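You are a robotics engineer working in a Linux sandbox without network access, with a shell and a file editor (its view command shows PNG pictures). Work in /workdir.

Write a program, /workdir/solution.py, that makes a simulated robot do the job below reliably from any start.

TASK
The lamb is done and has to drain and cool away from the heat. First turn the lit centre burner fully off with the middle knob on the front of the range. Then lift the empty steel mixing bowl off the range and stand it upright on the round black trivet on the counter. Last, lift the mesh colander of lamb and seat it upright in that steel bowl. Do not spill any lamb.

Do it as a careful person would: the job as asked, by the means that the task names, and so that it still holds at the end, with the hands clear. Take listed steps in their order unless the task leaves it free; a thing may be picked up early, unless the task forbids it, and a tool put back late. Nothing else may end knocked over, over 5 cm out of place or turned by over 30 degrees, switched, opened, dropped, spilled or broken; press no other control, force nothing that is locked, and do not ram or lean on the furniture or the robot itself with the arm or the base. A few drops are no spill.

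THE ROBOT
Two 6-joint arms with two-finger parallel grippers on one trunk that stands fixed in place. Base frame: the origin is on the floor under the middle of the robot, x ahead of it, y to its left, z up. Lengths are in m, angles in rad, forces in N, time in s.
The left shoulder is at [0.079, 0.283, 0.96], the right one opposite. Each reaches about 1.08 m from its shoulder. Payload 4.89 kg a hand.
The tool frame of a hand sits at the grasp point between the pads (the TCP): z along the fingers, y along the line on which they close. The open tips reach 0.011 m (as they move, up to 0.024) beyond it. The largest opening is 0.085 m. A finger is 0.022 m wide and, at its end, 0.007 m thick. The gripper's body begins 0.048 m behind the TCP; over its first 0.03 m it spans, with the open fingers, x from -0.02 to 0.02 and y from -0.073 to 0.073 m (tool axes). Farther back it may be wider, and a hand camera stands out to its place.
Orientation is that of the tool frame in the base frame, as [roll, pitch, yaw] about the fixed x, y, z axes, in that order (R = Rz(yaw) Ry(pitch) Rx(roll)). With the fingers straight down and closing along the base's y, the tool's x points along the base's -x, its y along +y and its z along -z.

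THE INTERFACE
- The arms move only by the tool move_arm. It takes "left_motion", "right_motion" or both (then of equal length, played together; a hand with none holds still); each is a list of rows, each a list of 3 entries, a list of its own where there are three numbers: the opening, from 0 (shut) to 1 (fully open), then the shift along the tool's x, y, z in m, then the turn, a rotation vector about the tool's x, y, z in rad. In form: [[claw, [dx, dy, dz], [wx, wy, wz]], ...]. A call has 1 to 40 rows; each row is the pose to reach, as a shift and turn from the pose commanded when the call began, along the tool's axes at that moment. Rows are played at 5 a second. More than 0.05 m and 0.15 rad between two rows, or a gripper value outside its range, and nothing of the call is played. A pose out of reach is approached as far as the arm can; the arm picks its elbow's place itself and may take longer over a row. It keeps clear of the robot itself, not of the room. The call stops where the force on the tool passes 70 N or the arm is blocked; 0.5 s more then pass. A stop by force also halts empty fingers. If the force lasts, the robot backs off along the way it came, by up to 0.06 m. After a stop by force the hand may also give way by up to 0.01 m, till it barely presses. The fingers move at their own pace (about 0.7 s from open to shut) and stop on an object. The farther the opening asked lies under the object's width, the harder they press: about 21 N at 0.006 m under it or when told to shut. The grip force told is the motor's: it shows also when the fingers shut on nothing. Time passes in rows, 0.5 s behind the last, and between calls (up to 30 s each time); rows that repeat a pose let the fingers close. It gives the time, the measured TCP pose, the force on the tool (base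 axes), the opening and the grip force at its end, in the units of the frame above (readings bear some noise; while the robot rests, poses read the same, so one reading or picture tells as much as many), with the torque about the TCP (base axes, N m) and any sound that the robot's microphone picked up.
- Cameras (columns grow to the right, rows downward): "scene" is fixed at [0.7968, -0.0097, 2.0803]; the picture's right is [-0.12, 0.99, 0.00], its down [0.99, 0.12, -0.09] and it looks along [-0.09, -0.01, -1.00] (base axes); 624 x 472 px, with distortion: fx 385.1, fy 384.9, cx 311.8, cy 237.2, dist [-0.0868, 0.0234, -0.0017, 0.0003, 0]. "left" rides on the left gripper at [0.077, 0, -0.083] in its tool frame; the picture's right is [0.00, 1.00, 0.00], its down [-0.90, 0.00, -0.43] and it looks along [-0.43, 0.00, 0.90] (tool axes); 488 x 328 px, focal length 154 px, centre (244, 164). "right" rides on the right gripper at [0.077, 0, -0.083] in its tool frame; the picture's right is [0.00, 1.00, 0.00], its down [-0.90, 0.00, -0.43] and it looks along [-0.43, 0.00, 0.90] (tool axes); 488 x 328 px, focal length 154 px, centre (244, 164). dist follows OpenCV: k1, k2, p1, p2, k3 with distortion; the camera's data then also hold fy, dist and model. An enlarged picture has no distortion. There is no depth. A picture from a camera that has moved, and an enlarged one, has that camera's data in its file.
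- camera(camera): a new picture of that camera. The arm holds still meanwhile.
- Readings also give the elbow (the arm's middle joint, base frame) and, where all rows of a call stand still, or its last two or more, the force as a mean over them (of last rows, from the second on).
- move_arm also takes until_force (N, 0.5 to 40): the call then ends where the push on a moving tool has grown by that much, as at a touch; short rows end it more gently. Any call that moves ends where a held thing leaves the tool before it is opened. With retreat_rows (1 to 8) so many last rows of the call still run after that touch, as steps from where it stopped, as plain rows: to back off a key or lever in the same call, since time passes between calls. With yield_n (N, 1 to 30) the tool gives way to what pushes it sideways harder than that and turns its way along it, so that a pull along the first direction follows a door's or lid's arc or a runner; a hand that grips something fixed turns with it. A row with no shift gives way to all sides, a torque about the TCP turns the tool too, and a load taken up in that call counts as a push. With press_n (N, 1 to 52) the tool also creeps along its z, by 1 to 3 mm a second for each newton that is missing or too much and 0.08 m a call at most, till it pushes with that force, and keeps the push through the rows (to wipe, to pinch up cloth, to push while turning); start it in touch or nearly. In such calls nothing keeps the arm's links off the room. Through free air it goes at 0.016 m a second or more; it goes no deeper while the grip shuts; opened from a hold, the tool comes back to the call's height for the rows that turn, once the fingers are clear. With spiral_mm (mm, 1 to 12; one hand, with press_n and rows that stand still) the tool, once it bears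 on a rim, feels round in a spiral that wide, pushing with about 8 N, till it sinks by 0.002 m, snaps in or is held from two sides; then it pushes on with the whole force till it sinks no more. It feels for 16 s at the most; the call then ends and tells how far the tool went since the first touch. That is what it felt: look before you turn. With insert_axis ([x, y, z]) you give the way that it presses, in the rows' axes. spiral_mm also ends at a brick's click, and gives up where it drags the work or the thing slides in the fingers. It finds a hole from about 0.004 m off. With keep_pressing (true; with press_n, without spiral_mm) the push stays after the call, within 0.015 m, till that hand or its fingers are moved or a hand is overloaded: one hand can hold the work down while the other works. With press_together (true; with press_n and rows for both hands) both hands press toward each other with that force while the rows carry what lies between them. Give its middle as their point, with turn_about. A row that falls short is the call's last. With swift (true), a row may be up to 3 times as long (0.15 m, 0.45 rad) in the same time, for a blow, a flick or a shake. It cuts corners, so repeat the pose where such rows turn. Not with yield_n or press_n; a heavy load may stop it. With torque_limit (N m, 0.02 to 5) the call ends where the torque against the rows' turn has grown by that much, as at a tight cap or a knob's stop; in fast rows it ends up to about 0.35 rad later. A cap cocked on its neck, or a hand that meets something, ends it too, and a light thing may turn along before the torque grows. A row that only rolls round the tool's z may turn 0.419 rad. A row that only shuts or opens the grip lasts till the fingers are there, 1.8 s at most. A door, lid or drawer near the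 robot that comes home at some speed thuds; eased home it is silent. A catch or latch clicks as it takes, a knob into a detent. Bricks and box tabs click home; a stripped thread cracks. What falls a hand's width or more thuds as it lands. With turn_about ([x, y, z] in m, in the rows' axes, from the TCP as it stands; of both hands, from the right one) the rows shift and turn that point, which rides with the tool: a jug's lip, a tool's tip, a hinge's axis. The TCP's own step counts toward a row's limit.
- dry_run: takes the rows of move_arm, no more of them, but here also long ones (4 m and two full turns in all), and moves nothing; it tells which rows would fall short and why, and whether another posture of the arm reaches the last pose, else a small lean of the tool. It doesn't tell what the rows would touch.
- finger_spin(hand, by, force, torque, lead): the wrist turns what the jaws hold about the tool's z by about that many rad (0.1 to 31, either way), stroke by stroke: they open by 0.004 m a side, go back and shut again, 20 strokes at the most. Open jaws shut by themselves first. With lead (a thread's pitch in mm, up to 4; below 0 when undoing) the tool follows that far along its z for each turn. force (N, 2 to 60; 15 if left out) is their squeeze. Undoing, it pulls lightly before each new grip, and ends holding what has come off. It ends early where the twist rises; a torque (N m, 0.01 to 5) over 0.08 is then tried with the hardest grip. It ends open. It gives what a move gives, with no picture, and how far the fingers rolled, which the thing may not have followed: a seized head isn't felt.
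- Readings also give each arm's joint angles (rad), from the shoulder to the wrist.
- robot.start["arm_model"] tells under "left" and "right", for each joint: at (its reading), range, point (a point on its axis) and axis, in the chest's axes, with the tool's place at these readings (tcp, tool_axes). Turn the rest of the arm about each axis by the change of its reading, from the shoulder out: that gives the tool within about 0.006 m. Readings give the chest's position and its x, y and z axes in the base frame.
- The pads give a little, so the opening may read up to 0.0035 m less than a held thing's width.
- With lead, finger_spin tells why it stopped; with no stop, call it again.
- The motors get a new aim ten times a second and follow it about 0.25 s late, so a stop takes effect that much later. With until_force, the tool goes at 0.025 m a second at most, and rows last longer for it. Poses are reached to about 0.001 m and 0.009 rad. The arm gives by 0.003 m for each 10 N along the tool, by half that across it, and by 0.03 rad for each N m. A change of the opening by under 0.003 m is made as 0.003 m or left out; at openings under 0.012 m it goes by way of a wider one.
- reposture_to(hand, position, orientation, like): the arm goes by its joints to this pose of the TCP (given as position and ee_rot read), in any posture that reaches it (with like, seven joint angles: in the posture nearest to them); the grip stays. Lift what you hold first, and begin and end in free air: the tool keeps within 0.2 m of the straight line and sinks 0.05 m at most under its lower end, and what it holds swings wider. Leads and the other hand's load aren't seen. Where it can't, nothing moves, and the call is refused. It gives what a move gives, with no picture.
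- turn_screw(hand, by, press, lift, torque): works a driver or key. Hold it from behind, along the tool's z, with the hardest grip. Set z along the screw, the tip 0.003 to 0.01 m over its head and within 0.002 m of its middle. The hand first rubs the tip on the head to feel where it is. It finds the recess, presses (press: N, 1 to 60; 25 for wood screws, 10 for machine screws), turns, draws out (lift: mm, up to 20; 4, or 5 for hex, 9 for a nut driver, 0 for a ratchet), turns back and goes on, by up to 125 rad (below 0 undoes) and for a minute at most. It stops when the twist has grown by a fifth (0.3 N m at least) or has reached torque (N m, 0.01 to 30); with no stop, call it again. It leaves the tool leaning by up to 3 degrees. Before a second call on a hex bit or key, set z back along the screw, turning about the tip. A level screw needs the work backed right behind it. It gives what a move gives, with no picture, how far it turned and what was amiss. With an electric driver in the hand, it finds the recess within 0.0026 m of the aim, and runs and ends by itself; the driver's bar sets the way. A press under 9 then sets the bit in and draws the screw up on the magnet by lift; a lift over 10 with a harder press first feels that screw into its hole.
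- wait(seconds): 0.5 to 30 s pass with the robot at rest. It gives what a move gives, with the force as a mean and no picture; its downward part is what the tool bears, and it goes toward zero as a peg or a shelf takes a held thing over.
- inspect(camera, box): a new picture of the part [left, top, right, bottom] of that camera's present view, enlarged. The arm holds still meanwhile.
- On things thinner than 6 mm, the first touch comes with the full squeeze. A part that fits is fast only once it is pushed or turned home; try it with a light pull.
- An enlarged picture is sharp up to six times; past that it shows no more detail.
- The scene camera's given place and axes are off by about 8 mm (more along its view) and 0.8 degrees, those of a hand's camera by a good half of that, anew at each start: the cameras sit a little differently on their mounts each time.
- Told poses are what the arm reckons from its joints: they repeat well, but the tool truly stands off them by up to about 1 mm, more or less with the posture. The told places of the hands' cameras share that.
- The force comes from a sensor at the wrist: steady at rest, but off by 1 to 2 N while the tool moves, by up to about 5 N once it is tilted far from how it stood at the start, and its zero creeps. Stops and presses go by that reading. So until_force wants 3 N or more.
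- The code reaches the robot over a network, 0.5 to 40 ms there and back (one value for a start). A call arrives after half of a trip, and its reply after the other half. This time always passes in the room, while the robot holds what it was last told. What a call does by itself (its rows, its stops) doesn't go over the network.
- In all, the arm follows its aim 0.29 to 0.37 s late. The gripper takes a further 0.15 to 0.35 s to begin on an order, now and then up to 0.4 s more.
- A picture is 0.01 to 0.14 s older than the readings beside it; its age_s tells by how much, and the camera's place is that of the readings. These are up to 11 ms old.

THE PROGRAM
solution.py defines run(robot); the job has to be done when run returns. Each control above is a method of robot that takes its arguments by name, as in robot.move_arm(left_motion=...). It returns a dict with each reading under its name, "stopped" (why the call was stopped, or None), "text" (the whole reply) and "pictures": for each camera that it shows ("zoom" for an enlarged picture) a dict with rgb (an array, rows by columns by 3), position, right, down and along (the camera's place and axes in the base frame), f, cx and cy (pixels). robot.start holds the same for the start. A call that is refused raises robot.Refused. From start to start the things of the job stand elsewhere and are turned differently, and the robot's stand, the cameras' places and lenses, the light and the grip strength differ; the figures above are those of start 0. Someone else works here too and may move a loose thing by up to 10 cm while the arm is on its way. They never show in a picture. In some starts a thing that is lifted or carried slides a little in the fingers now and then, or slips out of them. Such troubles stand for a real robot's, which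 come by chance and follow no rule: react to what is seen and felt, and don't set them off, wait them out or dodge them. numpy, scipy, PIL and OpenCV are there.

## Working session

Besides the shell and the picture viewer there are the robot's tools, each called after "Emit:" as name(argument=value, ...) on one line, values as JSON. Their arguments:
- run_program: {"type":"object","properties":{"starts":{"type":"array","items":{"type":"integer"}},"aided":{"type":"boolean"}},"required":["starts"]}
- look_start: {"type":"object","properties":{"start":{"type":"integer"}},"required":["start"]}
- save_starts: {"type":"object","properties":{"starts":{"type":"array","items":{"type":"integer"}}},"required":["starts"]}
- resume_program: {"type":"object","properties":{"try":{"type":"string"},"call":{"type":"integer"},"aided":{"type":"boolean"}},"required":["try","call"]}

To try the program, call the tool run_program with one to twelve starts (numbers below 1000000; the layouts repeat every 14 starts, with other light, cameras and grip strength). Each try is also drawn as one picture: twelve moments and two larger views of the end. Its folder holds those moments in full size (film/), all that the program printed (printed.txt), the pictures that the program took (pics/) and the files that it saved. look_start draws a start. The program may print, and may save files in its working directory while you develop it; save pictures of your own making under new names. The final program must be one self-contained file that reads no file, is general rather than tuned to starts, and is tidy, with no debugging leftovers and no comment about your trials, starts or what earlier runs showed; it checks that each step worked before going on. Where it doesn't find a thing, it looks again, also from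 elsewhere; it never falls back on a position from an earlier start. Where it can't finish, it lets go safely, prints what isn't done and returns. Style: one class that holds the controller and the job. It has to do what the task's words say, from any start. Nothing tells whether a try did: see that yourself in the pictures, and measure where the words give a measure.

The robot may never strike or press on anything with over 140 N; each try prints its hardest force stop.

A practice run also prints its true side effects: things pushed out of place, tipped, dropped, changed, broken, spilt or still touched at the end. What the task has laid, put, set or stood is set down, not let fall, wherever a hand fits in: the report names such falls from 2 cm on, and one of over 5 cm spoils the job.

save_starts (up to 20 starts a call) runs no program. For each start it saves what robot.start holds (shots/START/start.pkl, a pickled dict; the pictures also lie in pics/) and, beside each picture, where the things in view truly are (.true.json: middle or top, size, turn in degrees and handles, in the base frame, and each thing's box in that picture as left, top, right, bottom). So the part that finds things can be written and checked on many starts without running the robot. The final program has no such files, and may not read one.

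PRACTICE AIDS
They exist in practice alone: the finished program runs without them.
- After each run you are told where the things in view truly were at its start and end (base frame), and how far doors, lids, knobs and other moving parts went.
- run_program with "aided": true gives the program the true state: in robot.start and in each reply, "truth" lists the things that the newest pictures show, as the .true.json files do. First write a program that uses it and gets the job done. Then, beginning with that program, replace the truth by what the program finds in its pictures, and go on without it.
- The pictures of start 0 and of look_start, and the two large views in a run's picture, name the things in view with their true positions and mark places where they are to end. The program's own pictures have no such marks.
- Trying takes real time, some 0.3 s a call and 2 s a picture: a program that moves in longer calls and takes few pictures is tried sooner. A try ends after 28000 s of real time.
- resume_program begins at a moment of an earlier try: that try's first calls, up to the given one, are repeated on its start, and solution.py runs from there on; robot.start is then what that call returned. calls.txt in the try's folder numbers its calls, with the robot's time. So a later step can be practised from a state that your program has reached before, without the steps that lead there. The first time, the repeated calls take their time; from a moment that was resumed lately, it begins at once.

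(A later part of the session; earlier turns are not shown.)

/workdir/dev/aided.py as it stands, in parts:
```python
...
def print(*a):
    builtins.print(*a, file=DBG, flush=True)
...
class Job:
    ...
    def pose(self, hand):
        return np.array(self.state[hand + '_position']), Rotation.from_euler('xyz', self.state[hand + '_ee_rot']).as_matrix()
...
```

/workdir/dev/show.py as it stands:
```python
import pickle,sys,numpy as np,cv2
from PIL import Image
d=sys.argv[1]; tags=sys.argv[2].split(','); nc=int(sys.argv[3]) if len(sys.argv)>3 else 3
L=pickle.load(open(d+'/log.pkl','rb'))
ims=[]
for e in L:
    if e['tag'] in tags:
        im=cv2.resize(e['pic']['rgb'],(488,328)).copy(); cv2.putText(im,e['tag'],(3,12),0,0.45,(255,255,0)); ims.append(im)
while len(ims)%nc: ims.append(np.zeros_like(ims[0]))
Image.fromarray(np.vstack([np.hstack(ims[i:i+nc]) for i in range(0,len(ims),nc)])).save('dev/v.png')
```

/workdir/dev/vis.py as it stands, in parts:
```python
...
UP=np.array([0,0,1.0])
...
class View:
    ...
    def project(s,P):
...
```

View /workdir/dev/v.png

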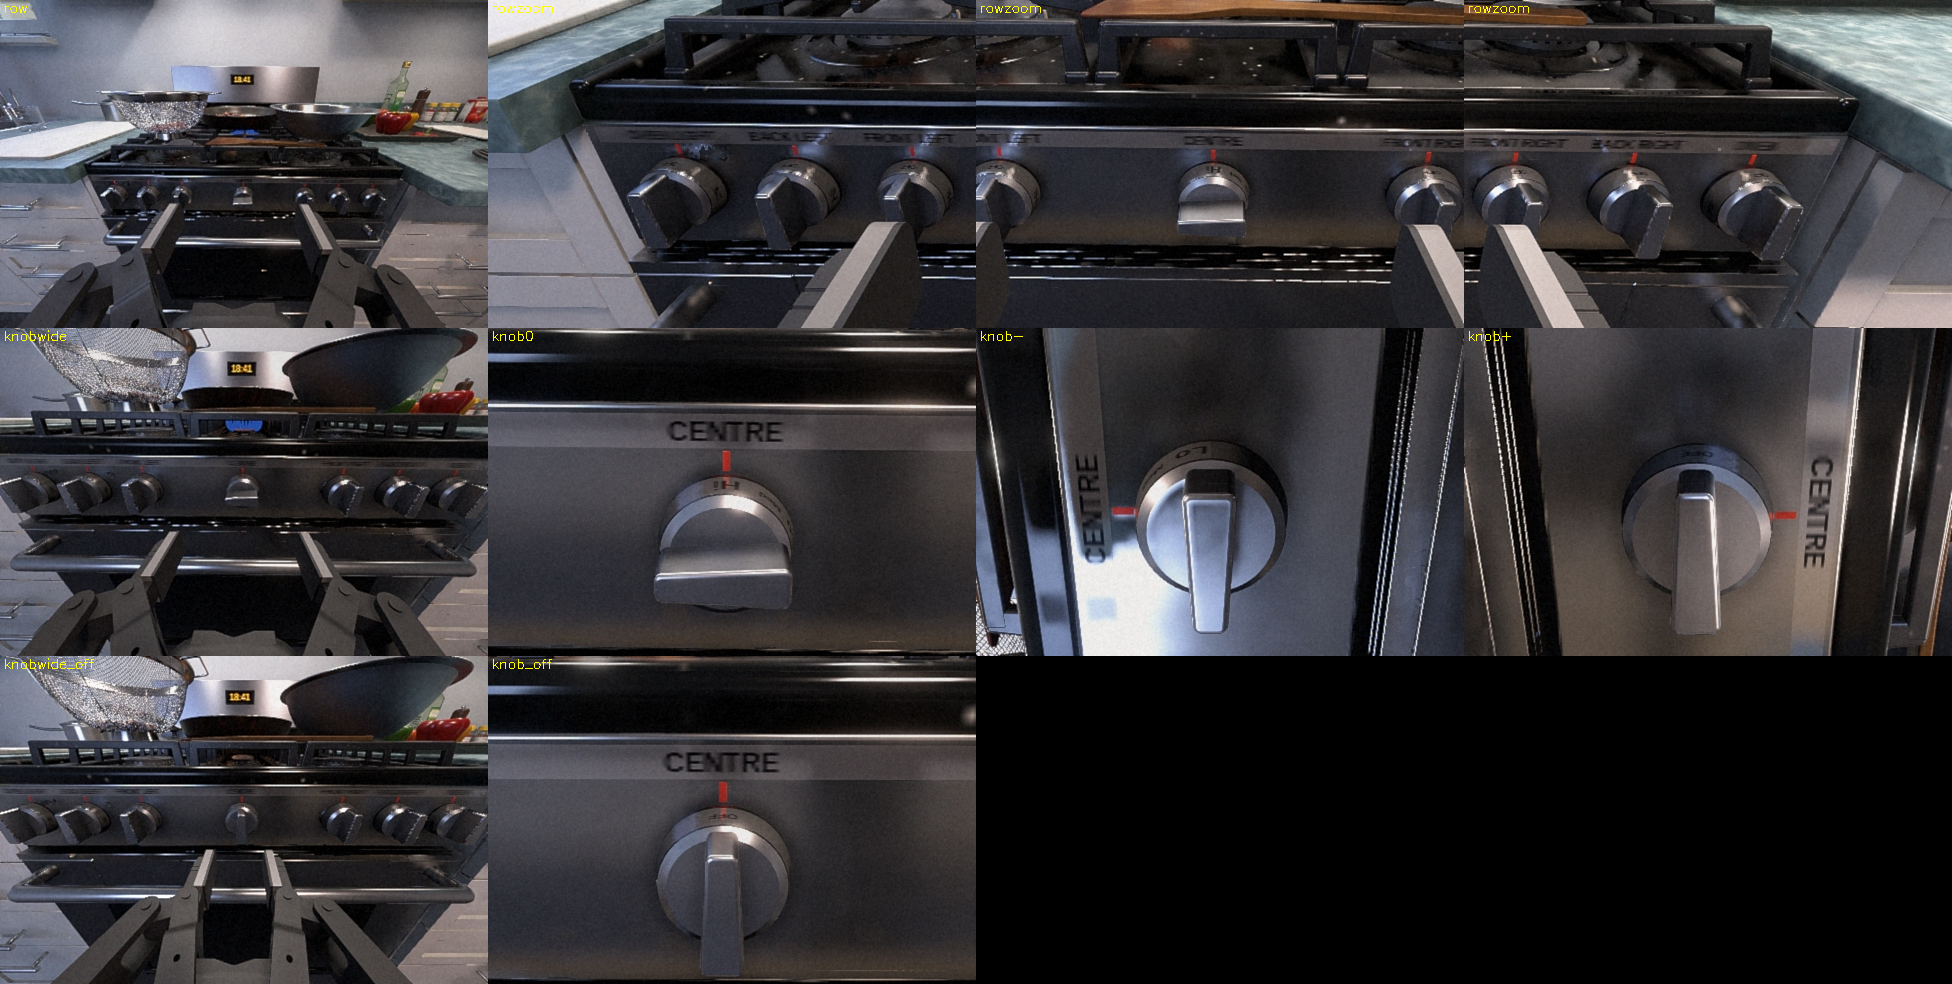

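```bash
cd /workdir && cat > dev/ring.py <<'EOF'
exec(open('dev/vis.py').read())
BOWL=dict(name='steel mixing bowl',radius=0.144,height=0.089,edges=[(0.1435,-0.001,-1,1.0),(0.129,0.0,1,0.6)])
COL=dict(name='mesh colander',radius=0.136,height=0.127,edges=[(0.1355,-0.001,-1,1.0),(0.123,0.0,1,0.6)])
TRI=dict(name='trivet',radius=0.09,height=0.018,edges=[(0.09,-0.002,1,1.0)])
G0=0.03; REV=0.3; TAN=0.5
def slopes(v,blur):
    key=('g',blur)
    if not hasattr(v,'cache'): v.cache={}
    if key not in v.cache:
        L=np.log(cv2.GaussianBlur(v.rgb.astype(np.float32).mean(2),(0,0),blur)+20)
        g=np.dstack([cv2.Sobel(L,-1,1,0),cv2.Sobel(L,-1,0,1)])/8*max(blur,1)
        v.cache[key]=g/np.sqrt((g*g).sum(2,keepdims=True)+G0**2)
    return v.cache[key]
def ring_score(views,thing,poses,blur,n=96):
    a=np.linspace(0,2*np.pi,n,endpoint=False); c,s=np.cos(a),np.sin(a)
    ax=Rotation.from_rotvec(np.c_[-poses[:,4],poses[:,3],0*poses[:,0]]).as_matrix().astype(np.float32)
    tot=0; cnt=0; full=0
    for r,z,sign,w in thing['edges']:
        P=poses[:,None,:3]+np.c_[r*c,r*s,z+0*c].astype(np.float32)@ax.transpose(0,2,1)
        for v in views:
            uv,ok=v.project(P)
            t=np.roll(uv,-1,1)-np.roll(uv,1,1); t/=np.linalg.norm(t,axis=2,keepdims=True)+1e-6
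            g=cv2.remap(slopes(v,blur),uv,None,cv2.INTER_LINEAR)
            across=sign*(g[...,1]*t[...,0]-g[...,0]*t[...,1]); along=abs((g*t).sum(2))
            tot=tot+w*((np.maximum(across,-REV*across)-TAN*along)*ok).sum(1); cnt=cnt+w*ok.sum(1); full+=w*n
    return tot/np.maximum(cnt,0.4*full)
def scan(views,thing,pose,span,cell,blur,n=48):
    x,y=np.meshgrid(*[np.arange(-s,s+1e-6,cell) for s in span]); P=np.tile(pose,(x.size,1)); P[:,0]+=x.ravel(); P[:,1]+=y.ravel()
    S=np.concatenate([ring_score(views,thing,P[k:k+4000],blur,n) for k in range(0,len(P),4000)])
    return P,S
def refine(views,thing,pose,spread,blurs=(2,2,1.4,1.4,1,1,1,1),prior=None):
    rng=np.random.default_rng(0); spread=np.array(spread,float); T=np.diag(spread); start=pose
    for b in blurs:
        P=pose+rng.standard_normal((250,5))@T; S=ring_score(views,thing,P,b)
        if prior is not None: S=S-prior(P)
        best=P[np.argsort(-S)[:25]]; pose=best.mean(0)
        C=np.cov(best.T)*1.5+np.diag((spread*0.03)**2+1e-14); T=np.linalg.cholesky(C).T
    return pose,ring_score(views,thing,pose[None],1)[0]
def true_pose(e,th):
    t=e['truth'][th['name']]; return np.r_[np.array(t['centre'])+UP*th['height']/2,0,0]
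EOF
cat > dev/t2.py <<'EOF'
exec(open('dev/ring.py').read())
runs=['011_start22','011_start25','011_start31','011_start37']
D=[(pickle.load(open('runs/%s/log.pkl'%r,'rb')),pickle.load(open('runs/%s/mount.pkl'%r,'rb'))) for r in runs]
np.set_printoptions(precision=1)
for tag,th in [('trivet_high',TRI),('bowl_high',BOWL),('bowl_pre',BOWL),('bowl_hover2',TRI),('bowl_above',BOWL),('bowl_check',BOWL),('col_high',COL),('col_pre',COL),('take_high',COL),('take_pre',COL),('col_hover2',BOWL),('col_above',COL)]:
  print(tag)
  for L,M in D:
    es=[e for e in L if e['tag']==tag]
    if not es: continue
    e=es[0]; v=View(e['pic'],M[e['cam']],e['state'][e['cam']+'_grip_width']); T=true_pose(e,th)
    t0=time.time(); P,S=scan([v],th,T+[.033,-.021,0,0,0],(.13,.13),.004,2); p=P[S.argmax()]; far=np.linalg.norm(P[:,:2]-T[:2],axis=1)>0.03
    t1=time.time(); p2,s2=refine([v],th,p,[.004,.004,0,0,0]);t2=time.time(); p3,s3=refine([v],th,p,[.004,.004,.004,0,0]); p5,s5=refine([v],th,p,[.004,.004,.004,.03,.03])
    print('  scan',(p-T)[:2]*1e3,'%.2f/%.2f'%(S.max(),S[far].max()),'xy',(p2-T)[:2]*1e3,'%.2f'%s2,'xyz',(p3-T)[:3]*1e3,'%.2f'%s3,'5d',(p5-T)[:3]*1e3,np.degrees(p5[3:]),'%.2f'%s5,'t %.2f %.2f'%(t1-t0,t2-t1))
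EOF
python dev/t2.py
```

```text
trivet_high
  scan [-5.  1.] 0.86/0.44 xy [-1.6 -0.6] 0.90 xyz [-1.5 -0.3  0.3] 0.90 5d [ 0.4 -0.1 -2.3] [-1.9 -0.9] 0.91 t 0.04 0.03
  scan [-5.  1.] 0.86/0.33 xy [-2.   0.7] 0.90 xyz [-1.8  0.5 -0. ] 0.90 5d [ 0.5 -0.6 -3.9] [-2.3  1. ] 0.91 t 0.03 0.03
  scan [-5. -3.] 0.86/0.34 xy [-2.8 -1.6] 0.91 xyz [-2.1 -1.2 -0.7] 0.92 5d [-1.1 -0.6 -1.8] [-2.1  0.1] 0.92 t 0.03 0.03
  scan [-5. -3.] 0.86/0.37 xy [-1.8 -2.2] 0.91 xyz [-2.  -2.1  0.5] 0.91 5d [ 0.8 -1.4 -3. ] [-2.7 -0.5] 0.92 t 0.03 0.03
bowl_high
  scan [-1.  1.] 0.89/0.37 xy [-2.2  1.8] 0.89 xyz [-3.3  1.8  1.5] 0.90 5d [ 0.1  0.9 -3.5] [-1.8  0.1] 0.91 t 0.05 0.05
  scan [-1.  1.] 0.90/0.34 xy [-1.8  0.2] 0.89 xyz [-2.2  0.5  0.8] 0.89 5d [-0.3 -0.3 -2.3] [-1.2  0.3] 0.91 t 0.05 0.04
  scan [-5.  1.] 0.89/0.35 xy [-1.7 -0.9] 0.91 xyz [-1.5 -1.  -0.1] 0.91 5d [-0.1 -1.2 -2.6] [-0.8 -0.1] 0.91 t 0.04 0.04
  scan [-1.  1.] 0.90/0.36 xy [-1.9 -0.2] 0.91 xyz [-2.3 -0.1  0.4] 0.91 5d [-0.5 -0.5 -2.3] [-0.9  0.2] 0.91 t 0.04 0.04
bowl_pre
  scan [-1.  1.] 0.77/0.53 xy [-1.5  0.3] 0.80 xyz [-1.9  0.3  0.1] 0.80 5d [-1.   0.1 -0.4] [-0.1 -0. ] 0.80 t 0.05 0.04
  scan [-1.  1.] 0.76/0.51 xy [-1.3 -0.7] 0.78 xyz [-1.  -0.7 -0.4] 0.79 5d [ 1.1 -1.3 -2. ] [-0.6  0.1] 0.81 t 0.05 0.05
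  scan [-5.  1.] 0.74/0.53 xy [-2.8 -0.7] 0.74 xyz [-1.7 -1.  -0.5] 0.75 5d [ 0.9 -2.  -2.3] [-0.6 -0.2] 0.77 t 0.05 0.05
  scan [-5.  1.] 0.75/0.53 xy [-2.  -1.2] 0.77 xyz [-1.8 -1.3 -0.2] 0.77 5d [ 0.5 -2.1 -1.5] [-0.4 -0.1] 0.78 t 0.05 0.05
bowl_hover2
  scan [-1. -3.] 0.51/0.44 xy [-0.8 -0.5] 0.50 xyz [ 3.3 -1.7 -9.2] 0.49 5d [ 2.6 -1.2 -9.5] [0.7 3.5] 0.55 t 0.03 0.03
  scan [-1.  1.] 0.59/0.46 xy [-1.2  0.1] 0.56 xyz [ 0.1 -1.1 -3.9] 0.58 5d [-1.7  0.6  5.4] [-3.9 -3.2] 0.59 t 0.03 0.03
  scan [-21.   5.] 0.49/0.44 xy [-21.6   7.4] 0.38 xyz [-21.3   7.6  -0.9] 0.38 5d [-20.2  -0.4   3.1] [-0.6 10.8] 0.45 t 0.03 0.03
  scan [-53.  -3.] 0.51/0.51 xy [-51.4  -0.1] 0.43 xyz [-51.5  -0.1   0.3] 0.44 5d [-52.7  -0.7   3.4] [ 3.2 -0.7] 0.42 t 0.03 0.03
bowl_above
  scan [-1.  1.] 0.75/0.35 xy [-0.   3.7] 0.70 xyz [-4.1  2.8  3.1] 0.77 5d [ 0.7  1.2 -1.8] [-1.3 -0.7] 0.80 t 0.05 0.04
  scan [-1.  5.] 0.66/0.31 xy [1.4 4. ] 0.59 xyz [1.4 4.  0.1] 0.59 5d [ 3.2  3.1 -3.3] [-1.   1.3] 0.64 t 0.05 0.05
  scan [-1.  1.] 0.72/0.36 xy [-0.1  2.4] 0.70 xyz [-1.   2.7  1.4] 0.72 5d [ 1.5 -0.9 -2.1] [-1. -1.] 0.73 t 0.05 0.05
  scan [-1.  1.] 0.70/0.36 xy [-0.5  2.2] 0.71 xyz [-0.9  2.3  0.6] 0.72 5d [ 1.4 -1.2 -2.5] [-1.1 -1.2] 0.75 t 0.05 0.04
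bowl_check
  scan [-1.  1.] 0.58/0.51 xy [-0.6  1.8] 0.57 xyz [-2.3  2.6  0.5] 0.57 5d [0.2 1.4 0.1] [ 0.1 -0.4] 0.59 t 0.05 0.04
  scan [-1.  1.] 0.62/0.38 xy [-0.9 -0.3] 0.62 xyz [-2.5  1.2  1.4] 0.66 5d [ 7.2 -0.9 -1.8] [-0.6  0.9] 0.72 t 0.05 0.05
  scan [-5.  1.] 0.52/0.50 xy [-1.3 -0.4] 0.52 xyz [-0.6 -0.6 -0.3] 0.53 5d [ 4.9  1.5 -2.6] [-0.4 -0.7] 0.55 t 0.05 0.05
  scan [-1. -3.] 0.52/0.47 xy [-2.2 -0.8] 0.52 xyz [-3.2 -0.8  0.6] 0.52 5d [ 5.4  0.9 -2.5] [-0.5 -0.6] 0.53 t 0.05 0.05
col_high
  scan [-5.  1.] 0.69/0.42 xy [-1.7  1.6] 0.68 xyz [-3.8  2.3  2.3] 0.72 5d [ 0.1  0.8 -4.1] [-0.9  2.1] 0.76 t 0.05 0.05
  scan [-1.  1.] 0.78/0.40 xy [-2.2  1.4] 0.77 xyz [-2.8  1.5  0.8] 0.78 5d [-0.3  0.  -4.7] [-0.8  1.9] 0.80 t 0.05 0.04
  scan [-1.  1.] 0.72/0.41 xy [-1.   2.3] 0.72 xyz [-1.2  2.4  0.3] 0.72 5d [ 0.8  1.5 -3.7] [-0.2  1.6] 0.77 t 0.05 0.05
  scan [-1.  1.] 0.70/0.38 xy [-1.2  1.1] 0.70 xyz [-3.2  2.6  1.5] 0.73 5d [ 1.   1.4 -4.3] [-0.7  1.8] 0.74 t 0.05 0.05
col_pre
  scan [-5.  1.] 0.71/0.41 xy [-4.7  0.7] 0.66 xyz [-5.5  1.   0.9] 0.68 5d [ 5.  -2.4 -8.7] [-2.7  2.3] 0.84 t 0.05 0.05
  scan [-5.  1.] 0.73/0.44 xy [-3.4  0.6] 0.71 xyz [-3.8  0.7  0.5] 0.73 5d [ 5.2 -1.8 -8.4] [-2.5  2.2] 0.84 t 0.05 0.05
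  scan [-1.  1.] 0.68/0.41 xy [-2.5  0.9] 0.66 xyz [-2.5  0.9 -0.1] 0.66 5d [ 5.9 -1.2 -8.2] [-2.7  2.1] 0.81 t 0.05 0.05
  scan [-5.  1.] 0.74/0.44 xy [-3.2  1. ] 0.71 xyz [-3.4  1.1  0.2] 0.71 5d [ 2.  -0.2 -5.9] [-1.9  1.7] 0.85 t 0.05 0.05
take_high
  scan [3. 1.] 0.73/0.34 xy [0.9 1.8] 0.65 xyz [-2.5 -0.8  3.4] 0.78 5d [-0.6  0.2  0.3] [-0.5 -0.9] 0.80 t 0.05 0.04
  scan [-1.  1.] 0.71/0.34 xy [ 0.8 -0.6] 0.72 xyz [ 1.5 -0.5 -1.1] 0.74 5d [ 1.8 -1.1 -0.7] [ 1.4 -1. ] 0.74 t 0.04 0.04
  scan [-1.  1.] 0.76/0.36 xy [-0.3 -1.1] 0.75 xyz [-0.3 -1.5  1.1] 0.76 5d [ 0.9 -2.   1.1] [ 0.7 -0.4] 0.76 t 0.04 0.04
  scan [-1.  5.] 0.73/0.34 xy [ 0.9 -1. ] 0.74 xyz [-1.  -1.5  2.4] 0.77 5d [ 1.2 -0.8 -0.5] [-1.  -0.4] 0.79 t 0.04 0.04
take_pre
  scan [3. 1.] 0.73/0.37 xy [5.3 4.6] 0.77 xyz [-2.7 -1.5  3.2] 0.82 5d [ 3.9  1.  -2.9] [-1.5 -1.5] 0.85 t 0.05 0.04
  scan [-1.  1.] 0.77/0.42 xy [-0.8  0.1] 0.76 xyz [-0.1  0.2 -0.6] 0.76 5d [ 2.9 -0.1 -2.5] [ 0.2 -1.2] 0.85 t 0.04 0.04
  scan [-1.  1.] 0.78/0.41 xy [ 0.1 -1.3] 0.79 xyz [-0.5 -1.5  0.6] 0.81 5d [ 3.5  0.1 -4.2] [-1.4 -1.2] 0.85 t 0.05 0.05
  scan [3. 1.] 0.78/0.43 xy [ 1.4 -0.4] 0.75 xyz [-0.8 -1.   1.7] 0.82 5d [ 5.1  0.8 -3.6] [-1.1 -1.3] 0.88 t 0.05 0.04
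col_hover2
  scan [-1.  1.] 0.41/0.35 xy [-1.5  0.6] 0.40 xyz [-2.1  1.6  2.7] 0.43 5d [-2.1  1.7 -0. ] [-1.3  0.3] 0.44 t 0.05 0.05
  scan [-1.  1.] 0.40/0.29 xy [-1.6  0.3] 0.38 xyz [-2.4  1.1  3.3] 0.41 5d [-2.   0.8 -1.3] [-2.2 -0.1] 0.43 t 0.04 0.04
  scan [-1.  1.] 0.46/0.29 xy [-1.5 -0.6] 0.40 xyz [-0.9  2.2  2.6] 0.43 5d [-1.   3.1  2. ] [0.1 1. ] 0.45 t 0.05 0.05
  scan [-1.  1.] 0.38/0.33 xy [-0.1  1.7] 0.41 xyz [-0.7  2.2  2.2] 0.44 5d [-1.9  3.1  5.2] [1.5 0.9] 0.46 t 0.05 0.05
col_above
  scan [3. 1.] 0.67/0.33 xy [1.8 2.9] 0.64 xyz [-1.6  3.7  3.7] 0.66 5d [-2.7  4.7  6.4] [1.1 1.2] 0.72 t 0.05 0.05
  scan [-1.  1.] 0.68/0.38 xy [-1.9  0.6] 0.65 xyz [-2.8  0.7  1.7] 0.68 5d [-0.5  0.5 -3. ] [-2.5 -0.2] 0.75 t 0.05 0.04
  scan [-1.  1.] 0.65/0.37 xy [-1.8  1. ] 0.63 xyz [-3.   1.6  1.6] 0.65 5d [ 2.  -0.  -4.7] [-2.5 -0.7] 0.71 t 0.05 0.05
  scan [-1.  1.] 0.60/0.32 xy [-0.2  2.2] 0.61 xyz [-0.5  3.5  1.5] 0.63 5d [ 0.1 -0.8 -2.3] [-1.5 -1.3] 0.71 t 0.05 0.05
```

```bash
cd /workdir && python dev/show.py runs/011_start31 trivet_high,bowl_high,bowl_pre,bowl_shut,bowl_lift2,bowl_hover2,bowl_low,bowl_above,bowl_check,scene_bowl_hover,col_high,col_pre,col_shut,col_mid,take_high,take_shut,col_lift3,col_hover2,col_low,col_above 4
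```

```text
(no output)
```

View /workdir/dev/v.png

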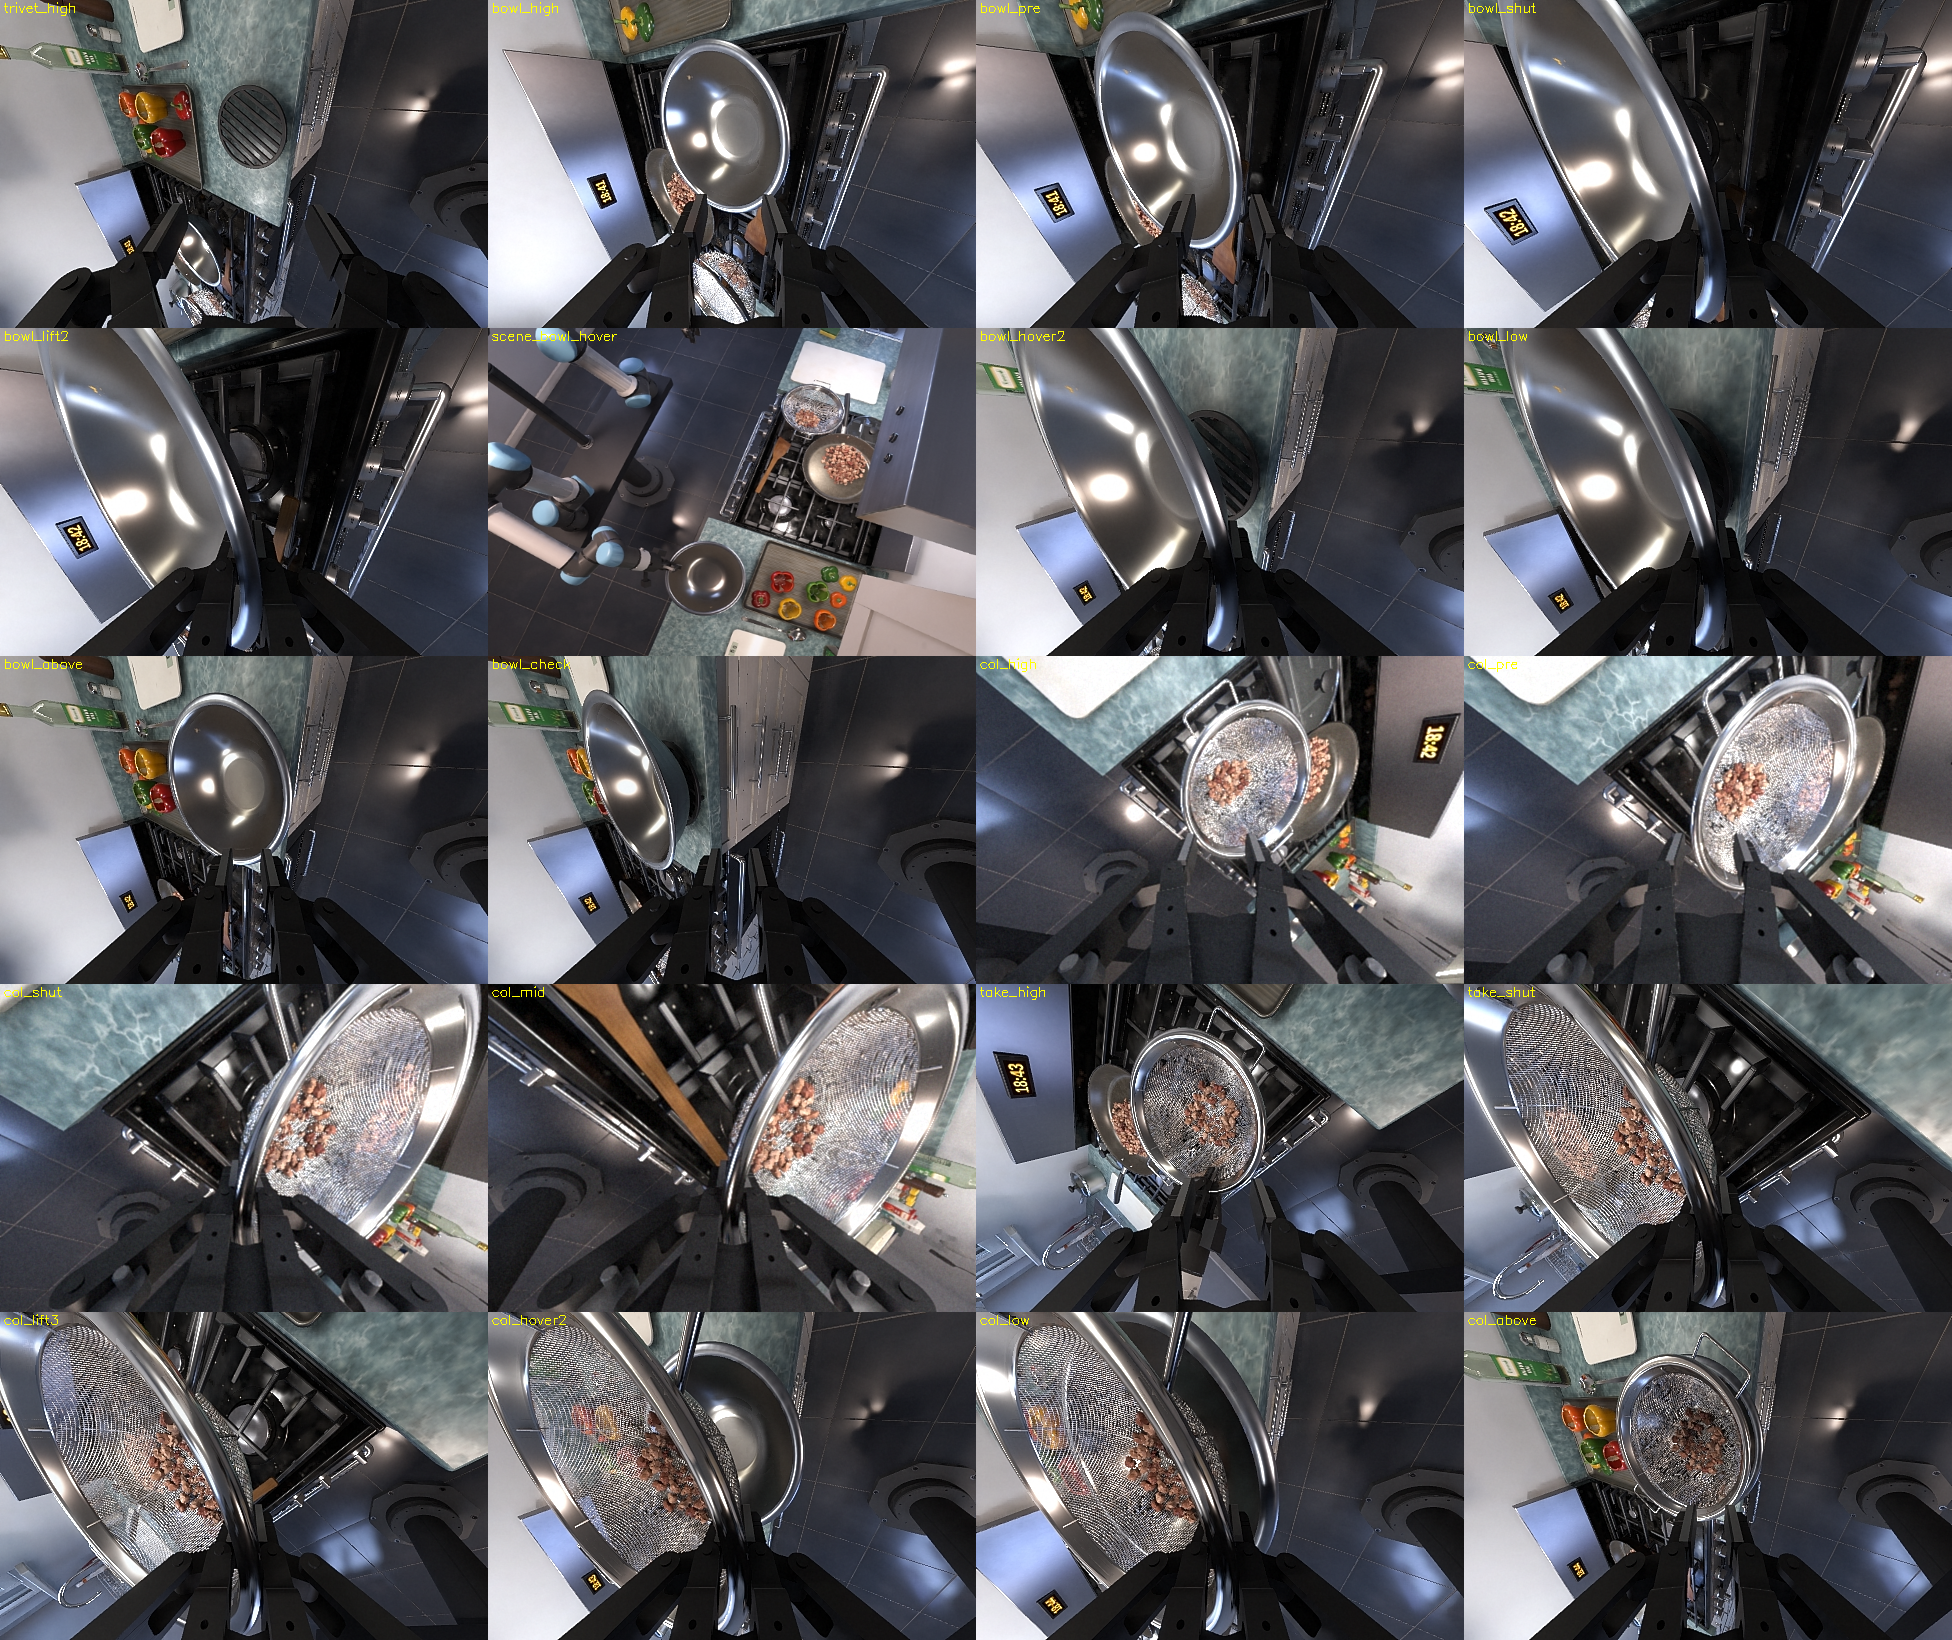

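```bash
cd /workdir && cat > dev/ring.py <<'EOF'
exec(open('dev/vis.py').read())
# lip: radius, drop, half width, half height of the rim's section
BOWL=dict(name='steel mixing bowl',radius=0.144,height=0.089,lip=[0.136,0.002,0.008,0.002],sides=[(1,-1,1.0),(-1,1,0.6)],body=[(0.146,0),(0.115,0.045),(0.055,0.09)])
COL=dict(name='mesh colander',radius=0.136,height=0.127,lip=[0.129,0.002,0.007,0.002],sides=[(1,-1,1.0),(-1,1,0.6)],body=[(0.138,0),(0.118,0.045),(0.095,0.085),(0.04,0.128)])
TRI=dict(name='trivet',radius=0.09,height=0.018,lip=[0.087,0.004,0.003,0.004],sides=[(1,1,1.0)])
G0=0.03; REV=0.3; TAN=0.5; LEAST=0.35
def tilt_axes(p): return Rotation.from_rotvec(np.stack([-p[...,4],p[...,3],0*p[...,0]],-1)).as_matrix()
def hide(v,th,pose):
    a=np.linspace(0,2*np.pi,90); P=np.concatenate([np.c_[r*np.cos(a),r*np.sin(a),-d+0*a] for r,d in th['body']])@tilt_axes(pose).T+pose[:3]
    d=(P-v.eye)@v.axes; uv,_=v.project(P[d[:,2]>0.01])
    v.hidden=np.zeros(v.rgb.shape[:2],np.uint8); cv2.fillConvexPoly(v.hidden,cv2.convexHull(uv.astype(np.int32)),1); v.hidden=cv2.dilate(v.hidden,np.ones((7,7))); v.cache={}
def slopes(v,blur):
    key=('g',blur)
    if not hasattr(v,'cache'): v.cache={}
    if key not in v.cache:
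        L=np.log(cv2.GaussianBlur(v.rgb.astype(np.float32).mean(2),(0,0),blur)+20)
        g=np.dstack([cv2.Sobel(L,-1,1,0),cv2.Sobel(L,-1,0,1)])/8*max(blur,1)
        g=np.dstack([g/np.sqrt((g*g).sum(2,keepdims=True)+G0**2),np.ones_like(L)])
        if hasattr(v,'hidden'): g[v.hidden>0]=0
        v.cache[key]=g
    return v.cache[key]
def ring_score(views,thing,poses,blur,n=96):
    a=np.linspace(0,2*np.pi,n,endpoint=False); ax=tilt_axes(poses)
    out=np.c_[np.cos(a),np.sin(a),0*a]@ax.transpose(0,2,1); up=ax[:,None,:,2]
    r,drop,wide,high=thing['lip']; C=poses[:,None,:3]+r*out-drop*up
    tot=0; cnt=0; full=0
    for v in views:
        sight=v.eye-C; nr=(sight*up).sum(2,keepdims=True); nz=-(sight*out).sum(2,keepdims=True)
        lip=(wide**2*nr*out+high**2*nz*up)/np.hypot(wide*nr,high*nz)
        for side,sign,w in thing['sides']:
            uv,ok=v.project(C+side*lip)
            t=np.roll(uv,-1,1)-np.roll(uv,1,1); t/=np.linalg.norm(t,axis=2,keepdims=True)+1e-6
            g=cv2.remap(slopes(v,blur),uv,None,cv2.INTER_LINEAR)
            across=sign*(g[...,1]*t[...,0]-g[...,0]*t[...,1]); along=abs((g[...,:2]*t).sum(2))
            tot=tot+w*((np.maximum(across,-REV*across)-TAN*along)*ok).sum(1); cnt=cnt+w*(ok*g[...,2]).sum(1); full+=w*n
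    return tot/np.maximum(cnt,LEAST*full)
def scan(views,thing,pose,span,cell,blur,n=48):
    x,y=np.meshgrid(*[np.arange(-s,s+1e-6,cell) for s in span]); P=np.tile(pose,(x.size,1)); P[:,0]+=x.ravel(); P[:,1]+=y.ravel()
    S=np.concatenate([ring_score(views,thing,P[k:k+4000],blur,n) for k in range(0,len(P),4000)])
    return P,S
def refine(views,thing,pose,spread,blurs=(2,2,1.4,1.4,1,1,1,1),prior=None):
    rng=np.random.default_rng(0); T=np.array(spread,float); T=np.diag(T) if T.ndim==1 else T; u=np.zeros(len(T)); S0=np.eye(len(T)); start=pose
    for b in blurs:
        U=u+rng.standard_normal((250,len(T)))@S0; S=ring_score(views,thing,start+U@T,b)-(0.004 if prior is None else prior)*(U*U).sum(1)
        best=U[np.argsort(-S)[:25]]; u=best.mean(0)
        S0=np.linalg.cholesky(np.cov(best.T)*1.5+np.eye(len(T))*0.001).T
    pose=start+u@T
    return pose,ring_score(views,thing,pose[None],1)[0]
def true_pose(e,th):
    t=e['truth'][th['name']]; return np.r_[np.array(t['centre'])+UP*th['height']/2,0,0]
EOF
cat > dev/t3.py <<'EOF'
exec(open('dev/ring.py').read())
from scipy.optimize import minimize
runs=['011_start22','011_start25','011_start31','011_start37']
D=[(pickle.load(open('runs/%s/log.pkl'%r,'rb')),pickle.load(open('runs/%s/mount.pkl'%r,'rb'))) for r in runs]
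for th,groups in [(TRI,[['trivet_high']]),(BOWL,[['bowl_high'],['bowl_pre'],['bowl_above','bowl_back'],['bowl_check'],['bowl_shut']]),(COL,[['col_high'],['col_pre'],['col_shut']])]:
  for tags in groups+[sum(groups,[])]:
    VS=[(View(e['pic'],M[e['cam']],e['state'][e['cam']+'_grip_width']),true_pose(e,th)) for L,M in D for e in L if e['tag'] in tags]
    def f(x):
        t=dict(th,lip=np.array(x)/1000); return -np.mean([ring_score([v],t,T[None],1,192)[0] for v,T in VS])
    x0=np.array(th['lip'])*1000
    r=minimize(f,x0,method='Nelder-Mead',options=dict(initial_simplex=np.vstack([x0,x0+np.eye(4)*1.5])))
    print(th['name'],tags,r.x,'%.2f -> %.2f'%(-f(x0),-r.fun))
EOF
python dev/t3.py
```

```text
trivet ['trivet_high'] [87.72  5.94  2.21  5.63] 0.88 -> 0.91
trivet ['trivet_high'] [87.72  5.94  2.21  5.63] 0.88 -> 0.91
steel mixing bowl ['bowl_high'] [137.34   2.     6.69  -0.02] 0.78 -> 0.89
steel mixing bowl ['bowl_pre'] [137.9    1.5    6.1    1.53] 0.69 -> 0.83
steel mixing bowl ['bowl_above', 'bowl_back'] [137.15   2.23   4.73   3.98] 0.52 -> 0.71
steel mixing bowl ['bowl_check'] [137.21   1.05   4.84   2.35] 0.51 -> 0.66
steel mixing bowl ['bowl_shut'] [137.49  -0.37   5.55   3.17] 0.49 -> 0.76
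steel mixing bowl ['bowl_high', 'bowl_pre', 'bowl_above', 'bowl_back', 'bowl_check', 'bowl_shut'] [137.28   0.81   5.89   2.13] 0.58 -> 0.72
mesh colander ['col_high'] [130.62   2.93   5.05   2.  ] 0.59 -> 0.77
mesh colander ['col_pre'] [130.72   3.22   4.99   2.7 ] 0.61 -> 0.71
mesh colander ['col_shut'] [130.69   1.64   5.72   1.32] 0.65 -> 0.80
mesh colander ['col_high', 'col_pre', 'col_shut'] [130.81   2.2    5.09   1.62] 0.62 -> 0.72
```

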